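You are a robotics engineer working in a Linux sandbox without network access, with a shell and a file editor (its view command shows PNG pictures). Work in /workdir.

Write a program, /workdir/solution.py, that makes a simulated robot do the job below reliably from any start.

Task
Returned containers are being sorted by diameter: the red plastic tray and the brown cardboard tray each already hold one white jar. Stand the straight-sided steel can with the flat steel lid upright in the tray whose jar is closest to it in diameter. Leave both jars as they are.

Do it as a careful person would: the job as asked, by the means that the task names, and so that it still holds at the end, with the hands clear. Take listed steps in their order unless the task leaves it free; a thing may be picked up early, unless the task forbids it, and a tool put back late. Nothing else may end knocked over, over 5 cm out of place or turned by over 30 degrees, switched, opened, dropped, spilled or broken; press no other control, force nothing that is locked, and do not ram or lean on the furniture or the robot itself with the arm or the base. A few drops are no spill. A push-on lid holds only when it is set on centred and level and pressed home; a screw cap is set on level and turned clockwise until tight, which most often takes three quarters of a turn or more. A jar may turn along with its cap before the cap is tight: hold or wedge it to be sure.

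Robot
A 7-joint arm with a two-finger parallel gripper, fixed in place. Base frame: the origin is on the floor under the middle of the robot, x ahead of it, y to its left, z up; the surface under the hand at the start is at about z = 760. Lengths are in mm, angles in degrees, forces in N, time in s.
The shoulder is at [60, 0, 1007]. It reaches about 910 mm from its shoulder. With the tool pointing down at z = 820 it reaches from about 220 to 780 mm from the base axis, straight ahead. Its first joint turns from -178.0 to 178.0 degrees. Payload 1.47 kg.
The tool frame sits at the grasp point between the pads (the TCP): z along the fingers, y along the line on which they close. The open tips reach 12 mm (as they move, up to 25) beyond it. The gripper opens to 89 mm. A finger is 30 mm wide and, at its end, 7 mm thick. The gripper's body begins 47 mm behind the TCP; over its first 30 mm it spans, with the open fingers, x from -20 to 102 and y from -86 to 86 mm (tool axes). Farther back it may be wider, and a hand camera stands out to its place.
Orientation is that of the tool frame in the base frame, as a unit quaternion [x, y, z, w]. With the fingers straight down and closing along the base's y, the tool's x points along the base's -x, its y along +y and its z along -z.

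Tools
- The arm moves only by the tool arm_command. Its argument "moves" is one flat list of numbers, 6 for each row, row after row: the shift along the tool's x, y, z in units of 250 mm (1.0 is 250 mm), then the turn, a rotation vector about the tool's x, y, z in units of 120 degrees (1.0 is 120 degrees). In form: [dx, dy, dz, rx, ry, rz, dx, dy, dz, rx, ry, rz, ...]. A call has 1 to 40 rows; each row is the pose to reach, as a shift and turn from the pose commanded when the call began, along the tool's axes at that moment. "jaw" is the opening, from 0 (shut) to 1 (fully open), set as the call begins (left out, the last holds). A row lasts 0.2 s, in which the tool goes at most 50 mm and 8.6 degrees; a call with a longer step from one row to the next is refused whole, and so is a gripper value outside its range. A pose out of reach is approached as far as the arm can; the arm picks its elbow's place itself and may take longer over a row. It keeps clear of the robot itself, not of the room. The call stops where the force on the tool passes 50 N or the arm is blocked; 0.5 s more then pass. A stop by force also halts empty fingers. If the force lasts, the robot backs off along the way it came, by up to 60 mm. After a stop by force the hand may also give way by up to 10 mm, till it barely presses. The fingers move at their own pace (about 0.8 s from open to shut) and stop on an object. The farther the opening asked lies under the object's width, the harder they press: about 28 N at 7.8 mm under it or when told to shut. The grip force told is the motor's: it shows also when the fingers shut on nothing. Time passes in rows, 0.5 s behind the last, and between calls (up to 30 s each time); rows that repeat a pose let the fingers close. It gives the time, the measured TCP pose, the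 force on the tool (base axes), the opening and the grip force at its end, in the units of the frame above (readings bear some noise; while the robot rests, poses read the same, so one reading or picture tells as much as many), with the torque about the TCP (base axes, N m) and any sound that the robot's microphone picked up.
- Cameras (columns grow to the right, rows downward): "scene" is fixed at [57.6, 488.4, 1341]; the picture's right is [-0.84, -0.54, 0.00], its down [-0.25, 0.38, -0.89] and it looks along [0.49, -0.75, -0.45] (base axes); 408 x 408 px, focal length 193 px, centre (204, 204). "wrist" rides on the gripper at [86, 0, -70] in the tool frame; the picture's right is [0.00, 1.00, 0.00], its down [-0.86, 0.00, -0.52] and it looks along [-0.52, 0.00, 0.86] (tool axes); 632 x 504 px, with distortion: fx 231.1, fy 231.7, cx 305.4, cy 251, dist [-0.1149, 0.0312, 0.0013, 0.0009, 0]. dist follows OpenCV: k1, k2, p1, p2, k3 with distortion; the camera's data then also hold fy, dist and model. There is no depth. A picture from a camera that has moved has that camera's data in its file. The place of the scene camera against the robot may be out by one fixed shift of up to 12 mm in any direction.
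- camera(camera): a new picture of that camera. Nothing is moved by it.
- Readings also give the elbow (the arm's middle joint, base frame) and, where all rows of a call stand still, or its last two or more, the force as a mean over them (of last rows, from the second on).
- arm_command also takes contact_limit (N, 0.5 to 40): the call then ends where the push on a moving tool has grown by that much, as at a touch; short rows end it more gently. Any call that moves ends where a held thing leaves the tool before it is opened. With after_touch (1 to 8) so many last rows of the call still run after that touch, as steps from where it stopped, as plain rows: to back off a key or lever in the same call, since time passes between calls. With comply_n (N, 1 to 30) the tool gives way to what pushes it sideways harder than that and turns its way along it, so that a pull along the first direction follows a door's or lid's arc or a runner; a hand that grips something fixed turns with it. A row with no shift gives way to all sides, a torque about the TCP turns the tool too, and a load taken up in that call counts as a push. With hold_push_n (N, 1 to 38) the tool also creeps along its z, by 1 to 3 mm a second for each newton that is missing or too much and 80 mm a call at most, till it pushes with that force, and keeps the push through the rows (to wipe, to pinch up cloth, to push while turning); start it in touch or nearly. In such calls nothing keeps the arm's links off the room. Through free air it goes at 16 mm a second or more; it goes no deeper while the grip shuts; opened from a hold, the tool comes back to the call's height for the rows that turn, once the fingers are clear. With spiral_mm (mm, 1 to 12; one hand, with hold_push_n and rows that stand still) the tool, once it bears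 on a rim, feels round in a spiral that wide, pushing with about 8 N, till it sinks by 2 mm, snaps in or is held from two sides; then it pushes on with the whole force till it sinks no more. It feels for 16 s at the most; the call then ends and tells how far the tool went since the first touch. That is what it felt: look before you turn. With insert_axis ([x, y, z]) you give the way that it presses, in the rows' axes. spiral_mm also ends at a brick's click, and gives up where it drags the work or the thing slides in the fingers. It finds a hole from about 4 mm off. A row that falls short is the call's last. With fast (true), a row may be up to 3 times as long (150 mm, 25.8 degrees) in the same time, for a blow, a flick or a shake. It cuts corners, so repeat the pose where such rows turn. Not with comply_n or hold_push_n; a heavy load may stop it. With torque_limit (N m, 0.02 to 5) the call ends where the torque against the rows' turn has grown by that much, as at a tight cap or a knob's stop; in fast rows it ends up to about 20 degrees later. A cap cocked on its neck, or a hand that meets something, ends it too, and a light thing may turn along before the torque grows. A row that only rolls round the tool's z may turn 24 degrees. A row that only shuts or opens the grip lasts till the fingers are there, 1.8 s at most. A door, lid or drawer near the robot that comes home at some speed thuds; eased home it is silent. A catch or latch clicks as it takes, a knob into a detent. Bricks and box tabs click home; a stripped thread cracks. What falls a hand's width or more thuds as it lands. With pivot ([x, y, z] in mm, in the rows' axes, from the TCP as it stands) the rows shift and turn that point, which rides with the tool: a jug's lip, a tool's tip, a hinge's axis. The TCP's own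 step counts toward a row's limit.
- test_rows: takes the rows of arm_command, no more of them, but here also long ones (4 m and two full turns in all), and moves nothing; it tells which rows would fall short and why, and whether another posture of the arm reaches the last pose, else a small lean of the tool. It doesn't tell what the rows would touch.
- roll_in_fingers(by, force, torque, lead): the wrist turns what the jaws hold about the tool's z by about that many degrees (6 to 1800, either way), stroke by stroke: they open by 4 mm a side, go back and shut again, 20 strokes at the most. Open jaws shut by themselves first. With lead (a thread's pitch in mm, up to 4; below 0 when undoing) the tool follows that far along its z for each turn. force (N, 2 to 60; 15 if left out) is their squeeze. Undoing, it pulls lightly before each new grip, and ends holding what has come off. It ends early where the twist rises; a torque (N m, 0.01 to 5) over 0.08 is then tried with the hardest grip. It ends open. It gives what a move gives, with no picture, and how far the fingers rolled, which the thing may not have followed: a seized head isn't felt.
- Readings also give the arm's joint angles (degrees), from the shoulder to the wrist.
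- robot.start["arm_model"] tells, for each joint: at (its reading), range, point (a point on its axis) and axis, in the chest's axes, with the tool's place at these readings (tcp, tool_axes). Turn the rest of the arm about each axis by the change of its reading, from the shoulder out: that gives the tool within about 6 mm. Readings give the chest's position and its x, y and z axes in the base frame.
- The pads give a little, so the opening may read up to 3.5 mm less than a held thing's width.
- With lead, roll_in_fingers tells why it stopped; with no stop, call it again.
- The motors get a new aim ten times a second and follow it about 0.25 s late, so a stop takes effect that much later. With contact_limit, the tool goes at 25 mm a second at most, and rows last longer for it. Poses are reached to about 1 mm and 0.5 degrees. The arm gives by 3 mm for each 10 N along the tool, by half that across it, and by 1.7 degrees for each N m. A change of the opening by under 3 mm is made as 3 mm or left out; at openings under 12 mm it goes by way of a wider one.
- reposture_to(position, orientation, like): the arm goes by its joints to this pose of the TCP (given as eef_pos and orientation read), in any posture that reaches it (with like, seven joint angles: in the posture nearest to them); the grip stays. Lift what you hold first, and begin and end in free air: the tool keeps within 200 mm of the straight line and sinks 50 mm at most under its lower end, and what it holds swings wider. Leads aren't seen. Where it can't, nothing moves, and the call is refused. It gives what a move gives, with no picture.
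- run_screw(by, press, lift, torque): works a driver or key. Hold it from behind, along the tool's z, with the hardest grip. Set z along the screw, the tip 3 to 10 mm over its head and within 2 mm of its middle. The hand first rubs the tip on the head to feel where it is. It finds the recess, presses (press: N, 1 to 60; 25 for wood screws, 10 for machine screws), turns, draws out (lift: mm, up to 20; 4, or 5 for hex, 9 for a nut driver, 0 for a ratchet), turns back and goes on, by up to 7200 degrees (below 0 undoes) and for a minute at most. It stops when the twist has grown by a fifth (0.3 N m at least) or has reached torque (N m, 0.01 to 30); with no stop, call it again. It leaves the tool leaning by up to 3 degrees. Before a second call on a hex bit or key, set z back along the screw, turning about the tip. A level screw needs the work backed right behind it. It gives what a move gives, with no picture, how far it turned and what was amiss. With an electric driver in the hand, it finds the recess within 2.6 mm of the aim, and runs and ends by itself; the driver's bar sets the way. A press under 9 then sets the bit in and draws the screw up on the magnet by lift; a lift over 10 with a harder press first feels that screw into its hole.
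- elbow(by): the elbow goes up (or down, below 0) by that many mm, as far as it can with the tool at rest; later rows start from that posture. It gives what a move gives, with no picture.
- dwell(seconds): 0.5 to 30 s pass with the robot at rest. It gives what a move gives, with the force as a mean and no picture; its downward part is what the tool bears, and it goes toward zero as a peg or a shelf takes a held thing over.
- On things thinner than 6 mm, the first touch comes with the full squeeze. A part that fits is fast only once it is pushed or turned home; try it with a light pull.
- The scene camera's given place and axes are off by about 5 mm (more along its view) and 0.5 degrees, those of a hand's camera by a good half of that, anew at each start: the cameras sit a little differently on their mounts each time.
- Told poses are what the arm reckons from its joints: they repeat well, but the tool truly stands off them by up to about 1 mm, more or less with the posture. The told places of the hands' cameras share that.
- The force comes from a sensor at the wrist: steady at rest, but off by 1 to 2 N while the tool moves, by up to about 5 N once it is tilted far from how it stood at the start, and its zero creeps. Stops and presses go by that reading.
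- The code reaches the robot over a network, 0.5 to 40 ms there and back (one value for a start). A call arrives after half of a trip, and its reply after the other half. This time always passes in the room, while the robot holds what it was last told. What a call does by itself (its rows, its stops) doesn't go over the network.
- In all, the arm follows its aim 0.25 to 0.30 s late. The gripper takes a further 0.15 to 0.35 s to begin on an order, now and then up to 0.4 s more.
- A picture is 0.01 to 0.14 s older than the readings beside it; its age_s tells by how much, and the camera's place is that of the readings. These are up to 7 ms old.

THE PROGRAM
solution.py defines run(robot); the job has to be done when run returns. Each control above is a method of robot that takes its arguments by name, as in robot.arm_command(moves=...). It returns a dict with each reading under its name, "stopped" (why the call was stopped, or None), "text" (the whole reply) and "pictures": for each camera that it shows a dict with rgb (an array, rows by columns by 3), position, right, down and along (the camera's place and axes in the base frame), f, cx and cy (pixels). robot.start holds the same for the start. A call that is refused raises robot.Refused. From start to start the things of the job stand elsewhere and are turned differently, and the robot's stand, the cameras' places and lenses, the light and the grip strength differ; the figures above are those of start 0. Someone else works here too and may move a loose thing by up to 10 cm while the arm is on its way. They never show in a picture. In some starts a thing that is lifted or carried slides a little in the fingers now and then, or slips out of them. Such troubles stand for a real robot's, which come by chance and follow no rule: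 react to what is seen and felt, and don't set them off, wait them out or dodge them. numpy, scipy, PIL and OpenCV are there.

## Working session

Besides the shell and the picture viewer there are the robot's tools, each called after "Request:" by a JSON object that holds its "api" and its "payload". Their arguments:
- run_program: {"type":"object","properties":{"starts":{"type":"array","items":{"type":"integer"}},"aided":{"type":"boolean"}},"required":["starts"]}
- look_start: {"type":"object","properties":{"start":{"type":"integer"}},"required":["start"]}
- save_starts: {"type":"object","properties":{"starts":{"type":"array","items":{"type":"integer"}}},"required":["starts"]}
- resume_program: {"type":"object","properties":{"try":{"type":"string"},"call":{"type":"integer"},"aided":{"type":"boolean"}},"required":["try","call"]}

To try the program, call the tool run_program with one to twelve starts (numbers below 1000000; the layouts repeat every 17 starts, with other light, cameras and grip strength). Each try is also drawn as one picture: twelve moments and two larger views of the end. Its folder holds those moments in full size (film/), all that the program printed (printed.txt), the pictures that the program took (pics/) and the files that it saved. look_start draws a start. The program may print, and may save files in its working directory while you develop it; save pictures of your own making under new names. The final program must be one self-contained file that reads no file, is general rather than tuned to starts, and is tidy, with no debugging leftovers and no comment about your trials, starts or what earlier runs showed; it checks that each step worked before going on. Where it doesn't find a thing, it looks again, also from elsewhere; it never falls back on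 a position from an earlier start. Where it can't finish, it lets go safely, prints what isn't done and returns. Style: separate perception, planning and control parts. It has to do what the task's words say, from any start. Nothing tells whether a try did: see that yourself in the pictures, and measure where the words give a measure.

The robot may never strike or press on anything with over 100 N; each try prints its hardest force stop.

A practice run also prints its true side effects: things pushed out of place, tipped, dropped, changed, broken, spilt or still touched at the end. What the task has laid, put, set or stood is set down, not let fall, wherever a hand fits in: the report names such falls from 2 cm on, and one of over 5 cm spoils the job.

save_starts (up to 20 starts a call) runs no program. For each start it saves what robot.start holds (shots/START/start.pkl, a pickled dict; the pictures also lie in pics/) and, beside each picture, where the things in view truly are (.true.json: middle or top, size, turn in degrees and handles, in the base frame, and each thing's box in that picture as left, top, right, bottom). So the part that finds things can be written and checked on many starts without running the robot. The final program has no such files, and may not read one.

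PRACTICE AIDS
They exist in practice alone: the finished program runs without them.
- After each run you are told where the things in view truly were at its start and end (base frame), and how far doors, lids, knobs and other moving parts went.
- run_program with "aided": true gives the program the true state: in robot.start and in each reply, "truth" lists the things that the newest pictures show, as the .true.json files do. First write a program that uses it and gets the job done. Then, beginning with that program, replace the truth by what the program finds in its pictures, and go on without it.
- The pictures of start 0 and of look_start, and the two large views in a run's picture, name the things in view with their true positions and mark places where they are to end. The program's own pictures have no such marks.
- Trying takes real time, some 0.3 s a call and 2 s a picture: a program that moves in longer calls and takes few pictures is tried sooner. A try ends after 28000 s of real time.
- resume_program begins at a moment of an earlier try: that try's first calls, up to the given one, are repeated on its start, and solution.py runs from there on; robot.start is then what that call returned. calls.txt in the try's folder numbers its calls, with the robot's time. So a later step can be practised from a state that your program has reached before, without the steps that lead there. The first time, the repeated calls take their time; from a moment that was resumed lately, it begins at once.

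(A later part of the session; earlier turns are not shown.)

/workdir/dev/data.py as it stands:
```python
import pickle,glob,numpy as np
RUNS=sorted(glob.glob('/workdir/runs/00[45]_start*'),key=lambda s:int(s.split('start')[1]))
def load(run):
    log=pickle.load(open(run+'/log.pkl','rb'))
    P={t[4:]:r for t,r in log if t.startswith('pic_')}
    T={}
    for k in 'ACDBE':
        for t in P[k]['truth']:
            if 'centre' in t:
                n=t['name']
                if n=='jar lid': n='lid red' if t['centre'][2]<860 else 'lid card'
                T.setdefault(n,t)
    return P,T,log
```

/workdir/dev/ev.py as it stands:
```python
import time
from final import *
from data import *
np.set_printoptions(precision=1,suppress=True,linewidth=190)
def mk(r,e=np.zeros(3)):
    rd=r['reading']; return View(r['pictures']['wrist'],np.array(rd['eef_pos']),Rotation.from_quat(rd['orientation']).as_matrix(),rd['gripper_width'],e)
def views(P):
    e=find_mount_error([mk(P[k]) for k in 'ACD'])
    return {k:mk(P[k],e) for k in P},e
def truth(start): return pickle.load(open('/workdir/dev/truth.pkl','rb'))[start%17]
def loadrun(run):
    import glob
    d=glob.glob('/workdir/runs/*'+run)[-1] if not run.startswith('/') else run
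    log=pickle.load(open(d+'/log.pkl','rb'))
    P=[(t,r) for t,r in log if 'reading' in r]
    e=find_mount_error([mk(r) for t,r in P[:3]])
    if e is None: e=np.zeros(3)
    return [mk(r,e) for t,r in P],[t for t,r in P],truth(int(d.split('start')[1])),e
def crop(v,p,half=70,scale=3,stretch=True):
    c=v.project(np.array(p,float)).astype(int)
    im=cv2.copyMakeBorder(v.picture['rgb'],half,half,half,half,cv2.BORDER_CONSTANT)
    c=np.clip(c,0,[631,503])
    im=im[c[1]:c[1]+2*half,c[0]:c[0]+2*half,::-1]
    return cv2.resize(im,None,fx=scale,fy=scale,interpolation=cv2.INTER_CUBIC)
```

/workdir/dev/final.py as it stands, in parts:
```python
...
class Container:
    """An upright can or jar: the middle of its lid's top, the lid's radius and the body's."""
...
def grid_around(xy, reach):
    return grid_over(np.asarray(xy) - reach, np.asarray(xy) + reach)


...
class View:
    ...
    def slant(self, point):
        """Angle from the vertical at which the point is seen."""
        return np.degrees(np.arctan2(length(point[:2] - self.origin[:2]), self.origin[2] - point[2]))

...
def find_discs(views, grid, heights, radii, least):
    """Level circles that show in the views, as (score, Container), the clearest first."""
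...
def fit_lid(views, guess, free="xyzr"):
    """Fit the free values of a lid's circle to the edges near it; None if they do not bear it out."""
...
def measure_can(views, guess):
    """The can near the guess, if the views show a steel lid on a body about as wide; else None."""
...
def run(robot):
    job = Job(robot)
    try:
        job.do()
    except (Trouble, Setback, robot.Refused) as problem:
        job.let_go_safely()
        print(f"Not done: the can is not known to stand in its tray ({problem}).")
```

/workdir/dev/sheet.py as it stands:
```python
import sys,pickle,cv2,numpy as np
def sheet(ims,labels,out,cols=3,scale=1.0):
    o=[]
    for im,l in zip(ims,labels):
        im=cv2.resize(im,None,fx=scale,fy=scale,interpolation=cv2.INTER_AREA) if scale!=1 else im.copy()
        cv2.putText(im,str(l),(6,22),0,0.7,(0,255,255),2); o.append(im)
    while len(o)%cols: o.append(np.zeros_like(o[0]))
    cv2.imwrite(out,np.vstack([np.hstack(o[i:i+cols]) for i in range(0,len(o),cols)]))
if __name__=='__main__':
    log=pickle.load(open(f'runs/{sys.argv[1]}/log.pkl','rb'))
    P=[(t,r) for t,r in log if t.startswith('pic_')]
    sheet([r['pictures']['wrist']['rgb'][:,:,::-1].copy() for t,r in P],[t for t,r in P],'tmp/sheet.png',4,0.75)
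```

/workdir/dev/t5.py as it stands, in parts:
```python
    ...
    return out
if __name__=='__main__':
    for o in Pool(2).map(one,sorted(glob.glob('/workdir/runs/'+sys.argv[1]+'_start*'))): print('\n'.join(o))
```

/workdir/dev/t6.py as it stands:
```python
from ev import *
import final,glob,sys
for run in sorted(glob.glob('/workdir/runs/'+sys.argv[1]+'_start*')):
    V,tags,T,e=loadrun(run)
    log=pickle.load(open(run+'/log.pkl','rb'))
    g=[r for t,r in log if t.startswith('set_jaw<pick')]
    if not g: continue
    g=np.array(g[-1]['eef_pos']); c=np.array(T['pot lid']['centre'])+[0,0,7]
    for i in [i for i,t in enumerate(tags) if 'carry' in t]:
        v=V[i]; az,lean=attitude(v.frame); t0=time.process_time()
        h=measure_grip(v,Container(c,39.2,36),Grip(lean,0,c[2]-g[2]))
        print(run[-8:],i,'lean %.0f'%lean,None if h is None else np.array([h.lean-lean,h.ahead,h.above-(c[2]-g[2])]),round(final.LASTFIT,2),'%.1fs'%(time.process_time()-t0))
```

View /workdir/runs/008_start207/film.png

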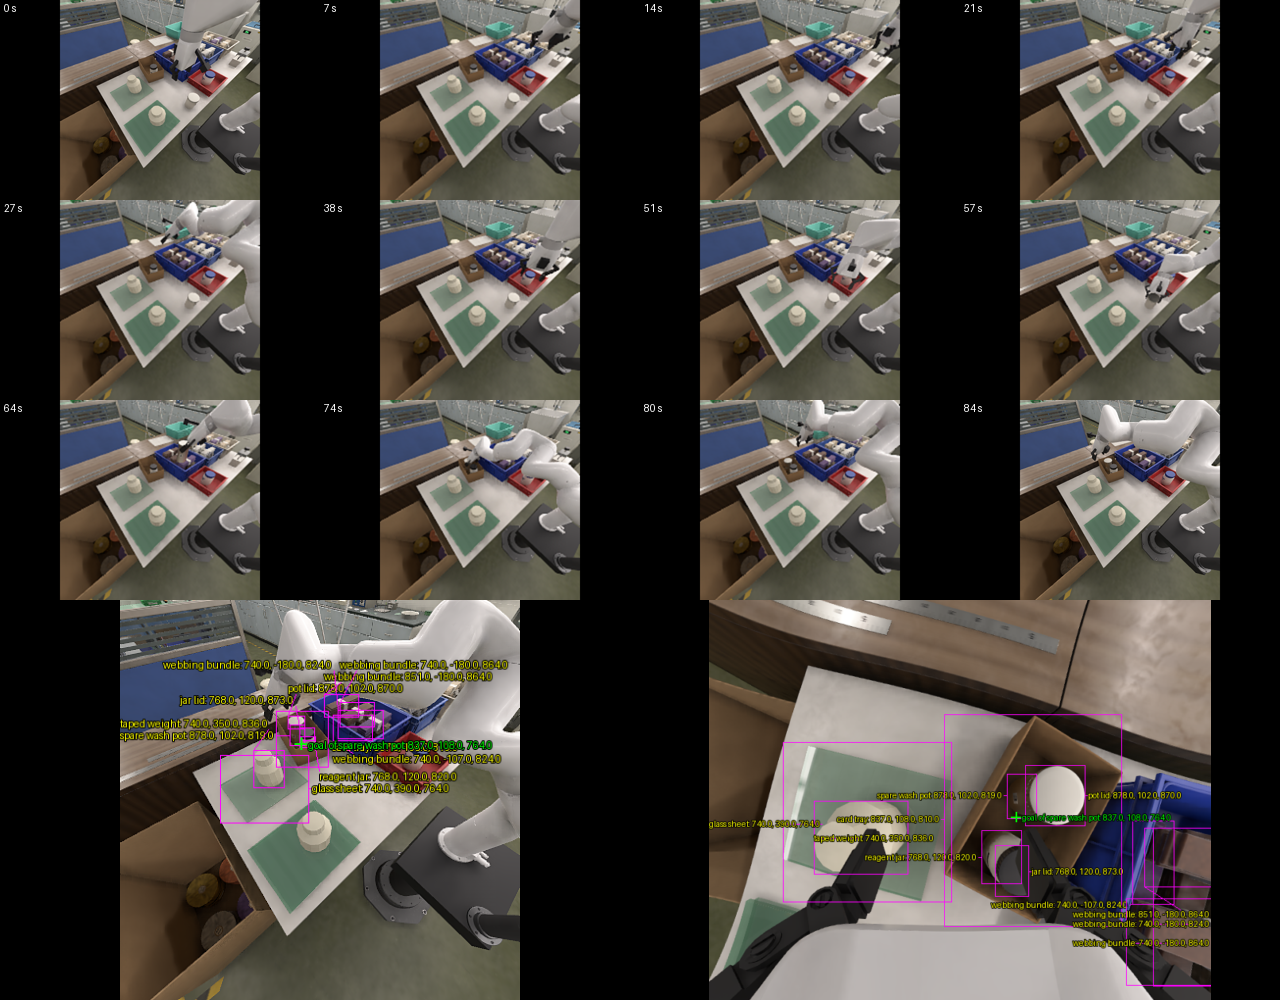

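Request:
{"api": "run_program", "payload": {"starts": [1013,5234,20777,48123,77001,130555,271828,314159,500013,654321,808080,999331]}}

```text
start 1013: the program ran to its end; ended at 92 s after 51 calls; force stops 0; side effects: none; picture: runs/009_start1013/film.png
truly, at the start (base frame, mm): spare wash pot middle [324.0, -69.0, 815.0], turned 91.0 degrees; card tray top [784.0, 74.0, 764.0], turned 99.0 degrees; taped weight middle [350.0, 330.0, 844.0], turned 143.0 degrees; glass sheet middle [350.0, 378.0, 772.0], turned 92.0 degrees; glass sheet middle [350.0, 370.0, 764.0], turned 92.0 degrees; taped weight middle [690.0, 300.0, 836.0], turned 144.0 degrees; pot lid middle [324.0, -69.0, 866.0], turned 91.0 degrees; glass sheet middle [690.0, 340.0, 764.0], turned 92.0 degrees; card tray middle [784.0, 74.0, 810.0], turned 99.0 degrees
truly, at the end (base frame, mm): spare wash pot middle [746.0, 68.0, 819.0], turned -178.0 degrees; card tray top [784.0, 74.0, 764.0], turned 99.0 degrees; pot lid middle [746.0, 68.0, 870.0], turned -178.0 degrees; jar lid middle [852.0, 90.0, 873.0], turned 99.0 degrees; card tray middle [784.0, 74.0, 810.0], turned 99.0 degrees; reagent jar middle [852.0, 90.0, 820.0], turned 99.0 degrees; taped weight middle [690.0, 300.0, 836.0], turned 144.0 degrees; webbing bundle middle [690.0, -157.0, 824.0], turned 179.0 degrees; glass sheet middle [690.0, 340.0, 764.0], turned 92.0 degrees; webbing bundle middle [690.0, -230.0, 864.0], turned 91.0 degrees; webbing bundle middle [579.0, -230.0, 864.0], turned 92.0 degrees; webbing bundle middle [801.0, -230.0, 864.0], turned 89.0 degrees; webbing bundle middle [690.0, -230.0, 824.0], turned -179.0 degrees; sample crate middle [690.0, -230.0, 822.0], turned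 90.0 degrees; taped weight middle [350.0, 330.0, 844.0], turned 143.0 degrees
Done: the can (73 mm) stands in the cardboard tray; jars: 92 mm in the red tray, 73 mm in the cardboard tray.

start 5234: the program ran to its end; ended at 140 s after 78 calls; force stops 0; side effects: none; picture: runs/009_start5234/film.png
truly, at the start (base frame, mm): spare wash pot middle [375.0, 75.0, 815.0], turned -42.0 degrees; card tray top [649.0, 51.0, 764.0], turned 98.0 degrees; pot lid middle [375.0, 75.0, 866.0], turned -42.0 degrees; taped weight middle [350.0, 330.0, 844.0], turned 143.0 degrees; card tray middle [649.0, 51.0, 810.0], turned 98.0 degrees; jar lid middle [718.0, 65.0, 873.0], turned 98.0 degrees; jar lid middle [340.0, -250.0, 853.0], turned 90.0 degrees; glass sheet middle [350.0, 378.0, 772.0], turned 92.0 degrees; glass sheet middle [350.0, 370.0, 764.0], turned 92.0 degrees; reagent jar middle [718.0, 65.0, 820.0], turned 98.0 degrees; webbing bundle middle [579.0, -230.0, 864.0], turned 92.0 degrees; trim jar middle [340.0, -250.0, 810.0], turned 90.0 degrees; taped weight middle [690.0, 300.0, 836.0], turned 144.0 degrees
truly, at the end (base frame, mm): spare wash pot middle [610.0, 45.0, 819.0], turned -50.0 degrees; card tray top [649.0, 51.0, 764.0], turned 98.0 degrees; pot lid middle [610.0, 45.0, 870.0], turned -50.0 degrees; jar lid middle [718.0, 65.0, 873.0], turned 98.0 degrees; card tray middle [649.0, 51.0, 810.0], turned 98.0 degrees; reagent jar middle [718.0, 65.0, 820.0], turned 98.0 degrees; taped weight middle [690.0, 300.0, 836.0], turned 144.0 degrees; webbing bundle middle [690.0, -157.0, 824.0], turned 179.0 degrees; webbing bundle middle [579.0, -230.0, 864.0], turned 92.0 degrees; taped weight middle [350.0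, 330.0, 844.0], turned 143.0 degrees; glass sheet middle [690.0, 340.0, 764.0], turned 92.0 degrees; webbing bundle middle [690.0, -230.0, 864.0], turned 91.0 degrees; webbing bundle middle [690.0, -230.0, 824.0], turned -179.0 degrees; sample crate middle [690.0, -230.0, 822.0], turned 90.0 degrees; glass sheet middle [350.0, 370.0, 764.0], turned 92.0 degrees; glass sheet middle [350.0, 378.0, 772.0], turned 92.0 degrees
Looking again: the can is no longer under the hand.
Looking again: the can is no longer under the hand.
Done: the can (74 mm) stands in the cardboard tray; jars: 92 mm in the red tray, 73 mm in the cardboard tray.

start 20777: the program ran to its end; ended at 81 s after 47 calls; force stops 0; side effects: none; picture: runs/009_start20777/film.png
truly, at the start (base frame, mm): spare wash pot middle [329.0, 116.0, 815.0], turned -72.0 degrees; pot lid middle [329.0, 116.0, 866.0], turned -72.0 degrees; jar lid middle [768.0, 120.0, 873.0], turned -104.0 degrees; jar lid middle [390.0, -200.0, 853.0], turned 90.0 degrees; taped weight middle [400.0, 380.0, 844.0], turned 143.0 degrees; webbing bundle middle [629.0, -180.0, 864.0], turned 92.0 degrees; reagent jar middle [768.0, 120.0, 820.0], turned -104.0 degrees; trim jar middle [390.0, -200.0, 810.0], turned 90.0 degrees; reject tray middle [390.0, -200.0, 790.0], turned 90.0 degrees; webbing bundle middle [740.0, -107.0, 824.0], turned 179.0 degrees; webbing bundle middle [629.0, -180.0, 784.0], turned 90.0 degrees; webbing bundle middle [740.0, -180.0, 864.0], turned 91.0 degrees; glass sheet middle [400.0, 420.0, 764.0], turned 92.0 degrees; glass sheet middle [400.0, 428.0, 772.0], turned 92.0 degrees
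truly, at the end (base frame, mm): spare wash pot middle [870.0, 101.0, 819.0], turned -177.0 degrees; card tray top [837.0, 108.0, 764.0], turned -104.0 degrees; jar lid middle [768.0, 120.0, 873.0], turned -104.0 degrees; pot lid middle [870.0, 101.0, 870.0], turned -177.0 degrees; reagent jar middle [768.0, 120.0, 820.0], turned -104.0 degrees; taped weight middle [740.0, 350.0, 836.0], turned 144.0 degrees; card tray middle [837.0, 108.0, 810.0], turned -104.0 degrees; glass sheet middle [740.0, 390.0, 764.0], turned 92.0 degrees; webbing bundle middle [740.0, -107.0, 824.0], turned 179.0 degrees; webbing bundle middle [740.0, -180.0, 864.0], turned 91.0 degrees; webbing bundle middle [851.0, -180.0, 864.0], turned 89.0 degrees; webbing bundle middle [740.0, -180.0, 824.0], turned -179.0 degrees
Done: the can (72 mm) stands in the cardboard tray; jars: 91 mm in the red tray, 73 mm in the cardboard tray.

start 48123: the program ran to its end; ended at 85 s after 48 calls; force stops 0; side effects: none; picture: runs/009_start48123/film.png
truly, at the start (base frame, mm): spare wash pot middle [302.0, 73.0, 815.0], turned 167.0 degrees; card tray top [779.0, 76.0, 764.0], turned -89.0 degrees; pot lid middle [302.0, 73.0, 866.0], turned 167.0 degrees; jar lid middle [709.0, 70.0, 873.0], turned -89.0 degrees; webbing bundle middle [579.0, -230.0, 864.0], turned 92.0 degrees; reagent jar middle [709.0, 70.0, 820.0], turned -89.0 degrees; jar lid middle [340.0, -250.0, 853.0], turned 90.0 degrees; webbing bundle middle [690.0, -157.0, 824.0], turned 179.0 degrees; webbing bundle middle [579.0, -230.0, 784.0], turned 90.0 degrees; trim jar middle [340.0, -250.0, 810.0], turned 90.0 degrees; webbing bundle middle [690.0, -230.0, 864.0], turned 91.0 degrees; reject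 tray middle [340.0, -250.0, 790.0], turned 90.0 degrees; webbing bundle middle [690.0, -230.0, 824.0], turned -179.0 degrees; sample crate middle [690.0, -230.0, 822.0], turned 90.0 degrees; card tray middle [779.0, 76.0, 810.0], turned -89.0 degrees; taped weight middle [350.0, 330.0, 844.0], turned 143.0 degrees
truly, at the end (base frame, mm): spare wash pot middle [818.0, 77.0, 819.0], turned -114.0 degrees; card tray top [779.0, 76.0, 764.0], turned -89.0 degrees; jar lid middle [709.0, 70.0, 873.0], turned -89.0 degrees; pot lid middle [818.0, 77.0, 870.0], turned -114.0 degrees; taped weight middle [690.0, 300.0, 836.0], turned 144.0 degrees; reagent jar middle [709.0, 70.0, 820.0], turned -89.0 degrees; card tray middle [779.0, 76.0, 810.0], turned -89.0 degrees; glass sheet middle [690.0, 340.0, 764.0], turned 92.0 degrees; webbing bundle middle [690.0, -157.0, 824.0], turned 179.0 degrees; steel ruler middle [1100.0, 380.0, 811.0], turned 90.0 degrees; taped weight middle [350.0, 330.0, 844.0], turned 143.0 degrees
Done: the can (72 mm) stands in the cardboard tray; jars: 91 mm in the red tray, 73 mm in the cardboard tray.

start 77001: the program ran to its end; ended at 86 s after 47 calls; force stops 0; side effects: none; picture: runs/009_start77001/film.png
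truly, at the start (base frame, mm): spare wash pot middle [411.0, 79.0, 815.0], turned -51.0 degrees; card tray top [738.0, 179.0, 764.0], turned 92.0 degrees; jar lid middle [340.0, -150.0, 853.0], turned 90.0 degrees; webbing bundle middle [579.0, -130.0, 864.0], turned 92.0 degrees; trim jar middle [340.0, -150.0, 810.0], turned 90.0 degrees; reject tray middle [340.0, -150.0, 790.0], turned 90.0 degrees; webbing bundle middle [579.0, -130.0, 784.0], turned 90.0 degrees; pot lid middle [411.0, 79.0, 866.0], turned -51.0 degrees; webbing bundle middle [690.0, -130.0, 864.0], turned 91.0 degrees; webbing bundle middle [549.0, -435.0, 864.0], turned 88.0 degrees; webbing bundle middle [690.0, -203.0, 824.0], turned 178.0 degrees; webbing bundle middle [690.0, -130.0, 824.0], turned -179.0 degrees; webbing bundle middle [660.0, -365.0, 824.0], turned 179.0 degrees; sample crate middle [690.0, -130.0, 822.0], turned 90.0 degrees; webbing bundle middle [690.0, -57.0, 824.0], turned 179.0 degrees; webbing bundle middle [690.0, -130.0, 784.0], turned 92.0 degrees
truly, at the end (base frame, mm): spare wash pot middle [688.0, 177.0, 819.0], turned -79.0 degrees; card tray top [738.0, 179.0, 764.0], turned 92.0 degrees; pot lid middle [688.0, 177.0, 870.0], turned -79.0 degrees; jar lid middle [808.0, 186.0, 873.0], turned 92.0 degrees; card tray middle [738.0, 179.0, 810.0], turned 92.0 degrees; taped weight middle [690.0, 400.0, 836.0], turned 144.0 degrees; reagent jar middle [808.0, 186.0, 820.0], turned 92.0 degrees; webbing bundle middle [690.0, -57.0, 824.0], turned 179.0 degrees; glass sheet middle [690.0, 440.0, 764.0], turned 92.0 degrees; webbing bundle middle [579.0, -130.0, 864.0], turned 92.0 degrees; webbing bundle middle [690.0, -130.0, 864.0], turned 91.0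 degrees; taped weight middle [350.0, 430.0, 844.0], turned 143.0 degrees; webbing bundle middle [690.0, -130.0, 824.0], turned -179.0 degrees; webbing bundle middle [801.0, -130.0, 864.0], turned 89.0 degrees; sample crate middle [690.0, -130.0, 822.0], turned 90.0 degrees
Done: the can (73 mm) stands in the cardboard tray; jars: 91 mm in the red tray, 73 mm in the cardboard tray.

start 130555: the program ran to its end; ended at 86 s after 51 calls; force stops 0; side effects: none; picture: runs/009_start130555/film.png
truly, at the start (base frame, mm): spare wash pot middle [297.0, 162.0, 815.0], turned -118.0 degrees; card tray top [850.0, 163.0, 764.0], turned -86.0 degrees; pot lid middle [297.0, 162.0, 866.0], turned -118.0 degrees; taped weight middle [350.0, 430.0, 844.0], turned 143.0 degrees; glass sheet middle [350.0, 478.0, 772.0], turned 92.0 degrees; glass sheet middle [350.0, 470.0, 764.0], turned 92.0 degrees
truly, at the end (base frame, mm): spare wash pot middle [891.0, 168.0, 819.0], turned 169.0 degrees; card tray top [850.0, 163.0, 764.0], turned -86.0 degrees; jar lid middle [780.0, 153.0, 873.0], turned -86.0 degrees; pot lid middle [891.0, 168.0, 870.0], turned 169.0 degrees; reagent jar middle [780.0, 153.0, 820.0], turned -86.0 degrees; taped weight middle [690.0, 400.0, 836.0], turned 144.0 degrees; card tray middle [850.0, 163.0, 810.0], turned -86.0 degrees; glass sheet middle [690.0, 440.0, 764.0], turned 92.0 degrees; webbing bundle middle [690.0, -57.0, 824.0], turned 179.0 degrees; steel ruler middle [1100.0, 480.0, 811.0], turned 90.0 degrees; webbing bundle middle [801.0, -130.0, 864.0], turned 89.0 degrees; webbing bundle middle [690.0, -130.0, 864.0], turned 91.0 degrees
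Done: the can (72 mm) stands in the cardboard tray; jars: 91 mm in the red tray, 72 mm in the cardboard tray.

start 271828: the program ran to its end; ended at 86 s after 46 calls; force stops 0; side effects: none; picture: runs/009_start271828/film.png
truly, at the start (base frame, mm): spare wash pot middle [375.0, 75.0, 815.0], turned -42.0 degrees; taped weight middle [350.0, 330.0, 844.0], turned 143.0 degrees; glass sheet middle [350.0, 378.0, 772.0], turned 92.0 degrees; glass sheet middle [350.0, 370.0, 764.0], turned 92.0 degrees; pot lid middle [375.0, 75.0, 866.0], turned -42.0 degrees; taped weight middle [690.0, 300.0, 836.0], turned 144.0 degrees; glass sheet middle [690.0, 340.0, 764.0], turned 92.0 degrees
truly, at the end (base frame, mm): spare wash pot middle [600.0, 45.0, 819.0], turned -50.0 degrees; card tray top [649.0, 51.0, 764.0], turned 98.0 degrees; pot lid middle [600.0, 45.0, 870.0], turned -50.0 degrees; jar lid middle [718.0, 65.0, 873.0], turned 98.0 degrees; card tray middle [649.0, 51.0, 810.0], turned 98.0 degrees; reagent jar middle [718.0, 65.0, 820.0], turned 98.0 degrees; taped weight middle [690.0, 300.0, 836.0], turned 144.0 degrees; webbing bundle middle [690.0, -157.0, 824.0], turned 179.0 degrees; webbing bundle middle [579.0, -230.0, 864.0], turned 92.0 degrees; taped weight middle [350.0, 330.0, 844.0], turned 143.0 degrees; glass sheet middle [690.0, 340.0, 764.0], turned 92.0 degrees; webbing bundle middle [690.0, -230.0, 864.0], turned 91.0 degrees; webbing bundle middle [690.0, -230.0, 824.0], turned -179.0 degrees; sample crate middle [690.0, -230.0, 822.0], turned 90.0 degrees; glass sheet middle [350.0, 370.0, 764.0], turned 92.0 degrees; glass sheet middle [350.0, 378.0, 772.0], turned 92.0 degrees
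Done: the can (74 mm) stands in the cardboard tray; jars: 93 mm in the red tray, 74 mm in the cardboard tray.

start 314159: the program ran to its end; ended at 82 s after 46 calls; force stops 0; side effects: none; picture: runs/009_start314159/film.png
truly, at the start (base frame, mm): spare wash pot middle [508.0, 53.0, 815.0], turned 175.0 degrees; card tray top [750.0, 15.0, 764.0], turned 90.0 degrees; jar lid middle [340.0, -250.0, 853.0], turned 90.0 degrees; webbing bundle middle [579.0, -230.0, 864.0], turned 92.0 degrees; trim jar middle [340.0, -250.0, 810.0], turned 90.0 degrees; reject tray middle [340.0, -250.0, 790.0], turned 90.0 degrees; webbing bundle middle [579.0, -230.0, 784.0], turned 90.0 degrees; webbing bundle middle [690.0, -230.0, 864.0], turned 91.0 degrees; pot lid middle [508.0, 53.0, 866.0], turned 175.0 degrees; webbing bundle middle [690.0, -230.0, 824.0], turned -179.0 degrees; webbing bundle middle [690.0, -157.0, 824.0], turned 179.0 degrees; webbing bundle middle [690.0, -303.0, 824.0], turned 178.0 degrees; sample crate middle [690.0, -230.0, 822.0], turned 90.0 degrees; webbing bundle middle [690.0, -230.0, 784.0], turned 92.0 degrees; webbing bundle middle [549.0, -535.0, 864.0], turned 88.0 degrees; webbing bundle middle [801.0, -230.0, 864.0], turned 89.0 degrees
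truly, at the end (base frame, mm): spare wash pot middle [702.0, 14.0, 819.0], turned 170.0 degrees; card tray top [750.0, 15.0, 764.0], turned 90.0 degrees; pot lid middle [702.0, 14.0, 870.0], turned 170.0 degrees; jar lid middle [820.0, 20.0, 873.0], turned 90.0 degrees; card tray middle [750.0, 15.0, 810.0], turned 90.0 degrees; reagent jar middle [820.0, 20.0, 820.0], turned 90.0 degrees; webbing bundle middle [690.0, -157.0, 824.0], turned 179.0 degrees; taped weight middle [690.0, 300.0, 836.0], turned 144.0 degrees; webbing bundle middle [690.0, -230.0, 864.0], turned 91.0 degrees; webbing bundle middle [579.0, -230.0, 864.0], turned 92.0 degrees; webbing bundle middle [690.0, -230.0, 824.0], turned -179.0 degrees; webbing bundle middle [801.0, -230.0, 864.0], turned 89.0 degrees; sample crate middle [690.0, -230.0, 822.0], turned 90.0 degrees; glass sheet middle [690.0, 340.0, 764.0], turned 92.0 degrees; webbing bundle middle [690.0, -303.0, 824.0], turned 178.0 degrees; taped weight middle [350.0, 330.0, 844.0], turned 143.0 degrees
Done: the can (73 mm) stands in the cardboard tray; jars: 92 mm in the red tray, 73 mm in the cardboard tray.

start 500013: the program ran to its end; ended at 91 s after 47 calls; force stops 0; side effects: none; picture: runs/009_start500013/film.png
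truly, at the start (base frame, mm): spare wash pot middle [280.0, 170.0, 815.0], turned -160.0 degrees; taped weight middle [400.0, 380.0, 844.0], turned 143.0 degrees; pot lid middle [280.0, 170.0, 866.0], turned -160.0 degrees; jar lid middle [636.0, 124.0, 873.0], turned -107.0 degrees; glass sheet middle [400.0, 428.0, 772.0], turned 92.0 degrees; glass sheet middle [400.0, 420.0, 764.0], turned 92.0 degrees; reagent jar middle [636.0, 124.0, 820.0], turned -107.0 degrees; taped weight middle [740.0, 350.0, 836.0], turned 144.0 degrees; card tray middle [705.0, 108.0, 810.0], turned -107.0 degrees; glass sheet middle [740.0, 390.0, 764.0], turned 92.0 degrees
truly, at the end (base frame, mm): spare wash pot middle [746.0, 96.0, 819.0], turned -148.0 degrees; card tray top [705.0, 108.0, 764.0], turned -107.0 degrees; jar lid middle [637.0, 124.0, 873.0], turned -107.0 degrees; pot lid middle [746.0, 96.0, 870.0], turned -148.0 degrees; reagent jar middle [637.0, 124.0, 820.0], turned -107.0 degrees; card tray middle [705.0, 108.0, 810.0], turned -107.0 degrees; taped weight middle [740.0, 350.0, 836.0], turned 144.0 degrees; webbing bundle middle [740.0, -107.0, 824.0], turned 179.0 degrees; webbing bundle middle [740.0, -180.0, 864.0], turned 91.0 degrees; glass sheet middle [740.0, 390.0, 764.0], turned 92.0 degrees; webbing bundle middle [629.0, -180.0, 864.0], turned 92.0 degrees; webbing bundle middle [740.0, -180.0, 824.0], turned -179.0 degrees; webbing bundle middle [851.0, -180.0, 864.0], turned 89.0 degrees; sample crate middle [740.0, -180.0, 822.0], turned 90.0 degrees; webbing bundle middle [740.0, -180.0, 784.0], turned 92.0 degrees; webbing bundle middle [629.0, -180.0, 784.0], turned 90.0 degrees
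Done: the can (74 mm) stands in the cardboard tray; jars: 91 mm in the red tray, 74 mm in the cardboard tray.

start 654321: the program ran to its end; ended at 84 s after 47 calls; force stops 0; side effects: none; picture: runs/009_start654321/film.png
truly, at the start (base frame, mm): spare wash pot middle [411.0, 79.0, 815.0], turned -51.0 degrees; card tray top [738.0, 179.0, 764.0], turned 92.0 degrees; taped weight middle [350.0, 430.0, 844.0], turned 143.0 degrees; glass sheet middle [350.0, 478.0, 772.0], turned 92.0 degrees; glass sheet middle [350.0, 470.0, 764.0], turned 92.0 degrees; pot lid middle [411.0, 79.0, 866.0], turned -51.0 degrees; taped weight middle [690.0, 400.0, 836.0], turned 144.0 degrees; glass sheet middle [690.0, 440.0, 764.0], turned 92.0 degrees
truly, at the end (base frame, mm): spare wash pot middle [692.0, 178.0, 819.0], turned -48.0 degrees; pot lid middle [692.0, 178.0, 870.0], turned -48.0 degrees; jar lid middle [808.0, 186.0, 873.0], turned 92.0 degrees; card tray middle [738.0, 179.0, 810.0], turned 92.0 degrees; taped weight middle [690.0, 400.0, 836.0], turned 144.0 degrees; reagent jar middle [808.0, 186.0, 820.0], turned 92.0 degrees; webbing bundle middle [690.0, -57.0, 824.0], turned 179.0 degrees; glass sheet middle [690.0, 440.0, 764.0], turned 92.0 degrees; webbing bundle middle [579.0, -130.0, 864.0], turned 92.0 degrees; webbing bundle middle [690.0, -130.0, 864.0], turned 91.0 degrees; taped weight middle [350.0, 430.0, 844.0], turned 143.0 degrees; webbing bundle middle [690.0, -130.0, 824.0], turned -179.0 degrees; webbing bundle middle [801.0, -130.0, 864.0], turned 89.0 degrees; sample crate middle [690.0, -130.0, 822.0], turned 90.0 degrees
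Done: the can (74 mm) stands in the cardboard tray; jars: 92 mm in the red tray, 73 mm in the cardboard tray.

start 808080: the program ran to its end; ended at 84 s after 48 calls; force stops 0; side effects: none; picture: runs/009_start808080/film.png
truly, at the start (base frame, mm): spare wash pot middle [378.0, 152.0, 815.0], turned 127.0 degrees; taped weight middle [350.0, 380.0, 844.0], turned 143.0 degrees; pot lid middle [378.0, 152.0, 866.0], turned 127.0 degrees; glass sheet middle [350.0, 428.0, 772.0], turned 92.0 degrees; glass sheet middle [350.0, 420.0, 764.0], turned 92.0 degrees; taped weight middle [690.0, 350.0, 836.0], turned 144.0 degrees; glass sheet middle [690.0, 390.0, 764.0], turned 92.0 degrees
truly, at the end (base frame, mm): spare wash pot middle [710.0, 66.0, 819.0], turned 107.0 degrees; pot lid middle [710.0, 66.0, 870.0], turned 107.0 degrees; jar lid middle [820.0, 70.0, 873.0], turned 90.0 degrees; card tray middle [750.0, 65.0, 810.0], turned 90.0 degrees; reagent jar middle [820.0, 70.0, 820.0], turned 90.0 degrees; webbing bundle middle [690.0, -107.0, 824.0], turned 179.0 degrees; taped weight middle [690.0, 350.0, 836.0], turned 144.0 degrees; webbing bundle middle [690.0, -180.0, 864.0], turned 91.0 degrees; webbing bundle middle [579.0, -180.0, 864.0], turned 92.0 degrees; webbing bundle middle [690.0, -180.0, 824.0], turned -179.0 degrees; webbing bundle middle [801.0, -180.0, 864.0], turned 89.0 degrees; sample crate middle [690.0, -180.0, 822.0], turned 90.0 degrees; glass sheet middle [690.0, 390.0, 764.0], turned 92.0 degrees; webbing bundle middle [690.0, -253.0, 824.0], turned 178.0 degrees
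Done: the can (73 mm) stands in the cardboard tray; jars: 91 mm in the red tray, 73 mm in the cardboard tray.

start 999331: the program ran to its end; ended at 142 s after 78 calls; force stops 0; side effects: none; picture: runs/009_start999331/film.png
truly, at the start (base frame, mm): spare wash pot middle [329.0, 116.0, 815.0], turned -72.0 degrees; jar lid middle [390.0, -200.0, 853.0], turned 90.0 degrees; trim jar middle [390.0, -200.0, 810.0], turned 90.0 degrees; pot lid middle [329.0, 116.0, 866.0], turned -72.0 degrees; reject tray middle [390.0, -200.0, 790.0], turned 90.0 degrees; webbing bundle middle [629.0, -180.0, 864.0], turned 92.0 degrees; webbing bundle middle [629.0, -180.0, 784.0], turned 90.0 degrees; webbing bundle middle [740.0, -180.0, 864.0], turned 91.0 degrees; webbing bundle middle [740.0, -107.0, 824.0], turned 179.0 degrees; webbing bundle middle [740.0, -180.0, 824.0], turned -179.0 degrees
truly, at the end (base frame, mm): spare wash pot middle [882.0, 99.0, 819.0], turned -157.0 degrees; card tray top [837.0, 108.0, 764.0], turned -104.0 degrees; jar lid middle [768.0, 120.0, 873.0], turned -104.0 degrees; pot lid middle [882.0, 99.0, 870.0], turned -157.0 degrees; reagent jar middle [768.0, 120.0, 820.0], turned -104.0 degrees; taped weight middle [740.0, 350.0, 836.0], turned 144.0 degrees; card tray middle [837.0, 108.0, 810.0], turned -104.0 degrees; glass sheet middle [740.0, 390.0, 764.0], turned 92.0 degrees; webbing bundle middle [740.0, -107.0, 824.0], turned 179.0 degrees; webbing bundle middle [851.0, -180.0, 864.0], turned 89.0 degrees; webbing bundle middle [740.0, -180.0, 864.0], turned 91.0 degrees; webbing bundle middle [740.0, -180.0, 824.0], turned -179.0 degrees; steel ruler middle [1150.0, 430.0, 811.0], turned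 90.0 degrees
The can has slid in the fingers; allowing for it.
Looking again: with this grip there is no free spot in the cardboard tray.
Done: the can (73 mm) stands in the cardboard tray; jars: 92 mm in the red tray, 74 mm in the cardboard tray.
```

```bash
cd /workdir/dev && python3 t6.py '00[89]' | awk '{print}' | paste - - | cut -c1-150; cat > t7.py <<'E'
from ev import *
import final,glob,sys
from multiprocessing import Pool
def one(run):
    V,tags,T,e=loadrun(run); out=[]
    c=np.array(T['pot lid']['centre'])+[0,0,7]
    for i in [i for i,t in enumerate(tags) if 'pick' in t]:
        if 'inspect' in tags[i-1]: can=measure_can([V[j] for j in (i-2,i-3,i-1)],Container(c,39))
        d=find_discs([V[i]],grid_around(can.xy,18+39),[can.top[2]],[can.lid_radius],least=0.05)[:2]
        final.LASTFIT=0; f=fit_lid([V[i]],replace(can,top=d[0][1].top),'xy')
        out.append(f"{run.split('start')[1]:>6} {i} sl {V[i].slant(c):.0f} dz {can.top[2]-c[2]:.1f} s {d[0][0]:.2f} q {final.LASTFIT:.2f} {None if f is None else f.xy-c[:2]}")
    return out
if __name__=='__main__':
    for o in Pool(2).map(one,sorted(glob.glob('/workdir/runs/'+sys.argv[1]+'_start*'))): print(' | '.join(o))
E
python3 t7.py '00[89]'; grep -v PIC ../runs/009_start999331/dev.txt | sed -n '14,32p' | cut -c1-170
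```

```text
   201 12 sl 20 dz -3.2 s 0.54 q 1.00 [-0.4  0.9] |    201 13 sl 29 dz -3.2 s 0.51 q 0.88 [0.7 1.9]
   202 12 sl 25 dz -0.1 s 0.44 q 0.93 [1.2 0.8] |    202 13 sl 37 dz -0.1 s 0.44 q 0.75 [0.1 0.2]
   203 12 sl 25 dz -1.9 s 0.39 q 0.72 [0.4 0.5] |    203 13 sl 37 dz -1.9 s 0.43 q 0.55 [-0.5 -0.1]
   204 12 sl 24 dz 1.4 s 0.54 q 0.90 [1.3 0.2] |    204 13 sl 37 dz 1.4 s 0.49 q 0.90 [ 0.7 -0.2]
   205 12 sl 21 dz 0.8 s 0.54 q 0.85 [0.5 0.2] |    205 13 sl 30 dz 0.8 s 0.56 q 0.95 [-0.2  0.5]
   206 12 sl 24 dz 0.5 s 0.42 q 0.80 [-0.3  0.8] |    206 13 sl 36 dz 0.5 s 0.46 q 0.88 [-0.9  0.3]
   207 12 sl 5 dz 0.1 s 0.46 q 0.95 [ 0.4 -0.8] |    207 13 sl 6 dz 0.1 s 0.43 q 0.88 [ 0.7 -1. ]
   208 12 sl 25 dz 0.8 s 0.52 q 0.88 [0.2 1.1] |    208 13 sl 38 dz 0.8 s 0.45 q 0.82 [-0.1  0.7]
   209 12 sl 25 dz 0.9 s 0.51 q 0.82 [0.3 0.2] |    209 13 sl 38 dz 0.9 s 0.49 q 0.97 [-0.2 -0.1]
   210 12 sl 22 dz 2.9 s 0.32 q 0.68 [0.6 0.8] |    210 13 sl 33 dz 2.9 s 0.38 q 0.70 [1.4 0.9]
   211 12 sl 24 dz 1.1 s 0.28 q 0.88 [1.4 0.8] |    211 13 sl 37 dz 1.1 s 0.35 q 0.72 [1.3 0.4]
   212 12 sl 24 dz -0.1 s 0.56 q 0.97 [1.5 0.1] |    212 13 sl 37 dz -0.1 s 0.55 q 0.97 [-0.2 -0.3]
  1013 12 sl 24 dz -3.3 s 0.42 q 0.90 [-0.3  0.5] |   1013 13 sl 35 dz -3.3 s 0.50 q 0.88 [-0.6  1.2]
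130555 12 sl 1 dz 0.1 s 0.42 q 0.82 [-0.4 -1.6] | 130555 13 sl 1 dz 0.1 s 0.40 q 0.90 [-0.5 -1.1]
 20777 12 sl 8 dz -2.7 s 0.45 q 0.85 [-0.5 -0.8] |  20777 13 sl 11 dz -2.7 s 0.43 q 0.85 [ 0.3 -1.2]
271828 12 sl 24 dz -1.1 s 0.45 q 0.55 [0.7 1.1] | 271828 13 sl 36 dz -1.1 s 0.51 q 0.57 [ 0.2 -0.1]
314159 12 sl 25 dz -2.6 s 0.39 q 0.95 [0.7 1.4] | 314159 13 sl 38 dz -2.6 s 0.44 q 0.68 [-0.7  0.7]
 48123 12 sl 15 dz -1.2 s 0.43 q 0.75 [-0.3  1.1] |  48123 13 sl 22 dz -1.2 s 0.47 q 0.82 [-0.8  0.5]
500013 12 sl 23 dz -2.5 s 0.51 q 0.88 [-0.2 -1. ] | 500013 13 sl 33 dz -2.5 s 0.54 q 0.78 [-1.6 -0.7]
  5234 12 sl 26 dz -1.4 s 0.51 q 0.88 [ 0.2 -0.4] |   5234 13 sl 38 dz -1.4 s 0.49 q 0.50 [-0.8 -1.3] |   5234 19 sl 26 dz -1.6 s 0.48 q 0.85 [-0.  -0.8] |   5234 20 sl 38 dz -1.6 s 0.48 q 0.40 None |   5234 26 sl 26 dz -1.4 s 0.48 q 0.82 [ 0.1 -0.7] |   5234 27 sl 38 dz -1.4 s 0.49 q 0.47 None
654321 12 sl 24 dz -0.5 s 0.40 q 0.93 [0.9 0.1] | 654321 13 sl 36 dz -0.5 s 0.41 q 0.85 [ 0.2 -0.1]
 77001 12 sl 24 dz 2.4 s 0.62 q 0.95 [0.9 1.7] |  77001 13 sl 36 dz 2.4 s 0.57 q 0.95 [1.1 1.8]
808080 12 sl 25 dz -0.7 s 0.54 q 0.93 [-0.3  1. ] | 808080 13 sl 37 dz -0.7 s 0.52 q 0.93 [-0.8  0.2]
999331 12 sl 4 dz -2.2 s 0.51 q 0.93 [-0.6  0.1] | 999331 13 sl 7 dz -2.2 s 0.46 q 0.88 [-0.1 -0.5] | 999331 22 sl 3 dz -2.2 s 0.47 q 0.90 [ 1.7 -4.5] | 999331 23 sl 5 dz -2.2 s 0.41 q 0.65 [ 2.2 -5.1]
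keep_elbow_up<travel<look_from<look_round<inspect_can<find_can 44.8 [282.0, 154.4, 1030.4] [50, -43, -11, 142, -7, 81, -68] F [0.0, -0.2, -0.1] w 88.8 0.1 None []
move<travel<pick 48.0 [330.9, 114.3, 986.3] [56, -43, -51, 145, 8, 72, -101] F [-0.4, -0.7, 0.2] w 88.8 0.1 None []
move<pick 49.5 [328.4, 115.7, 910.1] [59, -38, -59, 152, 8, 61, -109] F [-0.3, -0.5, -0.2] w 88.8 0.0 None []
move<pick 52.9 [329.3, 115.2, 845.2] [70, -30, -73, 156, 11, 50, -118] F [-0.4, -0.2, 0.3] w 88.8 0.1 None []
set_jaw<pick 54.6 [329.5, 115.1, 845.6] [70, -30, -73, 155, 11, 50, -118] F [-0.2, -0.1, -0.1] w 78.4 27.5 None []
move<carry_to<deliver 56.6 [329.0, 114.9, 996.2] [55, -44, -50, 144, 8, 73, -99] F [-0.2, -0.4, -3.0] w 78.4 27.5 None []
move<carry_to<deliver 59.8 [579.6, 1.3, 1065.5] [34, -18, -36, 131, 18, 29, -43] F [-0.1, -0.2, -2.9] w 78.4 27.7 None []
move<carry_to<set_down_in<deliver 63.7 [869.7, 97.5, 991.3] [12, 64, -32, 29, 46, 63, -34] F [-0.3, -0.3, -3.5] w 78.4 27.5 None []
move<carry_to<deliver 65.4 [868.8, 97.9, 988.3] [13, 63, -32, 32, 46, 62, -35] F [-0.3, -0.3, -3.0] w 78.4 28.1 None []
move<carry_to<deliver 68.2 [621.3, 18.3, 1060.7] [44, -5, -45, 117, 17, 40, -39] F [-0.1, -0.2, -3.1] w 78.4 27.4 None []
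move<let_go_safely 71.7 [329.3, 111.4, 990.1] [55, -44, -46, 145, 2, 72, -94] F [-0.2, -0.1, -3.0] w 78.4 27.8 None []
move<lower_until_touch<let_go_safely 78.3 [331.2, 112.9, 849.7] [64, -32, -64, 158, 3, 47, -109] F [0.0, -0.5, -3.3] w 78.4 27.3 stopped in row 31: the force on the tool 
move<lower_until_touch<let_go_safely 79.2 [331.8, 112.9, 848.7] [65, -31, -64, 157, 3, 48, -108] F [-0.5, -0.4, -3.0] w 78.4 26.7 stopped in row 2: the force on the tool 
set_jaw<open_jaw<release<let_go_safely 80.4 [332.2, 112.9, 848.9] [65, -31, -64, 157, 3, 48, -108] F [-0.3, -0.1, -0.2] w 88.8 0.0 None []
rise_to<release<let_go_safely 82.4 [332.3, 112.1, 975.3] [55, -43, -46, 146, 2, 70, -96] F [-0.4, -0.1, -0.3] w 88.8 0.0 None []
rise_to<let_go_safely 83.3 [332.2, 112.1, 1000.5] [55, -44, -44, 143, 3, 73, -94] F [-0.2, -0.4, 0.1] w 88.8 0.0 None []
move<travel<look_from<find_tray 89.2 [375.6, -168.4, 1028.3] [-24, -43, 6, 152, -22, 49, 54] F [0.5, 0.0, -0.2] w 88.8 0.1 None []
move<travel<look_from<find_tray 93.5 [806.7, 103.9, 1077.6] [-3, 36, 18, 62, -14, 52, 6] F [-0.3, 0.0, -0.2] w 88.8 0.1 None []
move<travel<look_from<look_round<inspect_can<find_can 97.6 [325.5, 56.8, 1035.0] [-4, -43, 11, 141, 8, 81, 68] F [0.2, 0.0, -0.2] w 88.8 0.0 None []
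```

```bash
cd /workdir/dev && sed -i "s/if 'carry' in t\]:/if 'carry' in t or 'look_past' in t]:/; s/g=np.array(g\[-1\]/g=np.array(g[0]/" t6.py && python3 t6.py '00[89]' | paste - - | cut -c1-150; python3 - <<'E'
from ev import *
from sheet import sheet
V,tags,T,e=loadrun('start999331'); print(e)
idx=[i for i,t in enumerate(tags) if 'look_past' in t]
sheet([V[i].picture['rgb'][:,:,::-1].copy() for i in idx],idx,'/workdir/tmp/sheet.png',3,0.9)
E
```

```text
start201 14 lean 10 [0.  1.5 1.1] 0.69 0.1s	start201 15 lean 10 [1.  0.8 1.1] 0.66 0.1s
start202 14 lean 0 [ 0.  -0.8  1.1] 0.64 0.1s	start202 15 lean -0 [0.  0.  2.5] 0.67 0.1s
start203 14 lean -0 [1.  0.  0.3] 0.66 0.1s	start203 15 lean 0 [0.  1.5 1.1] 0.68 0.1s
start204 14 lean -0 [ 1.  -1.5  1.8] 0.72 0.1s	start204 15 lean -0 [ 1.  -1.5  1.8] 0.77 0.1s
start205 14 lean 10 [ 1.  -0.8  1.8] 0.66 0.1s	start205 15 lean 10 [ 1.  -0.8  1. ] 0.62 0.1s
start206 14 lean -0 [1.  0.8 1. ] 0.7 0.1s	start206 15 lean 0 [1.  0.8 1.1] 0.67 0.1s
start207 14 lean 40 [4.  0.  1.1] 0.5 0.1s	start207 15 lean 40 [0.  0.  1.1] 0.53 0.1s
start208 14 lean -0 [ 0.  -0.8  1.1] 0.66 0.1s	start208 15 lean -0 [ 0.  -1.5  1.1] 0.67 0.1s
start209 14 lean -0 [ 1.  -1.5  0.3] 0.73 0.1s	start209 15 lean -0 [ 1.  -1.5  0.3] 0.71 0.1s
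start210 14 lean 5 [ 1.  -2.2  1. ] 0.62 0.1s	start210 15 lean 5 [ 1.  -1.5  1.1] 0.61 0.1s
start211 14 lean -0 [ 1.  -1.5  1.8] 0.64 0.1s	start211 15 lean 0 [0.  0.  2.5] 0.63 0.1s
start212 14 lean -0 [1.  0.  1.1] 0.66 0.1s	start212 15 lean -0 [1.  0.  1.1] 0.69 0.1s
tart1013 14 lean 5 [0.  0.8 1.1] 0.72 0.1s	tart1013 15 lean 5 [0.  0.  1.1] 0.7 0.1s
rt130555 14 lean 50 [0.  0.8 0.4] 0.62 0.1s	rt130555 15 lean 50 [ 0.   1.5 -0.4] 0.55 0.1s
art20777 14 lean 35 [0.  0.8 1.1] 0.51 0.1s	art20777 15 lean 35 [0.  0.8 1.1] 0.6 0.1s
rt271828 14 lean 0 [-1.   0.   1.1] 0.66 0.1s	rt271828 15 lean -0 [-1.   0.   1.1] 0.65 0.1s
rt314159 14 lean 0 [0.  0.  0.3] 0.68 0.1s	rt314159 15 lean -0 [0.  0.8 1.1] 0.69 0.1s
art48123 14 lean 20 [-1.   0.8  1.1] 0.57 0.1s	art48123 15 lean 20 [-1.   0.8  1.1] 0.59 0.1s
rt500013 14 lean 5 [0.  1.5 1.1] 0.55 0.1s	rt500013 15 lean 5 [0.  1.5 1.1] 0.58 0.1s
tart5234 28 lean -0 [0.  0.8 1.1] 0.69 0.1s	tart5234 29 lean -0 [1.  0.  1.1] 0.71 0.1s
rt654321 14 lean -0 [1.  0.  0.3] 0.58 0.1s	rt654321 15 lean 0 [0.  0.8 1.1] 0.6 0.1s
art77001 14 lean -0 [ 0.  -2.2  1.1] 0.68 0.1s	art77001 15 lean 0 [ 0.  -2.2  1.8] 0.72 0.1s
rt808080 14 lean -0 [1.  0.  1.1] 0.68 0.1s	rt808080 15 lean -0 [ 1.  -0.8  1.1] 0.72 0.1s
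rt999331 14 lean 40 [-7.   3.   1.1] 0.42 0.1s	rt999331 15 lean 32 [1.  3.  1.1] 0.56 0.1s
rt999331 16 lean 32 [1.  3.  1.8] 0.45 0.1s	rt999331 24 lean 40 [ 0.   0.  -3.3] 0.44 0.1s
rt999331 25 lean 40 [ 0.   0.  -3.3] 0.47 0.1s	
[-0.1 -2.6 -5. ]
```

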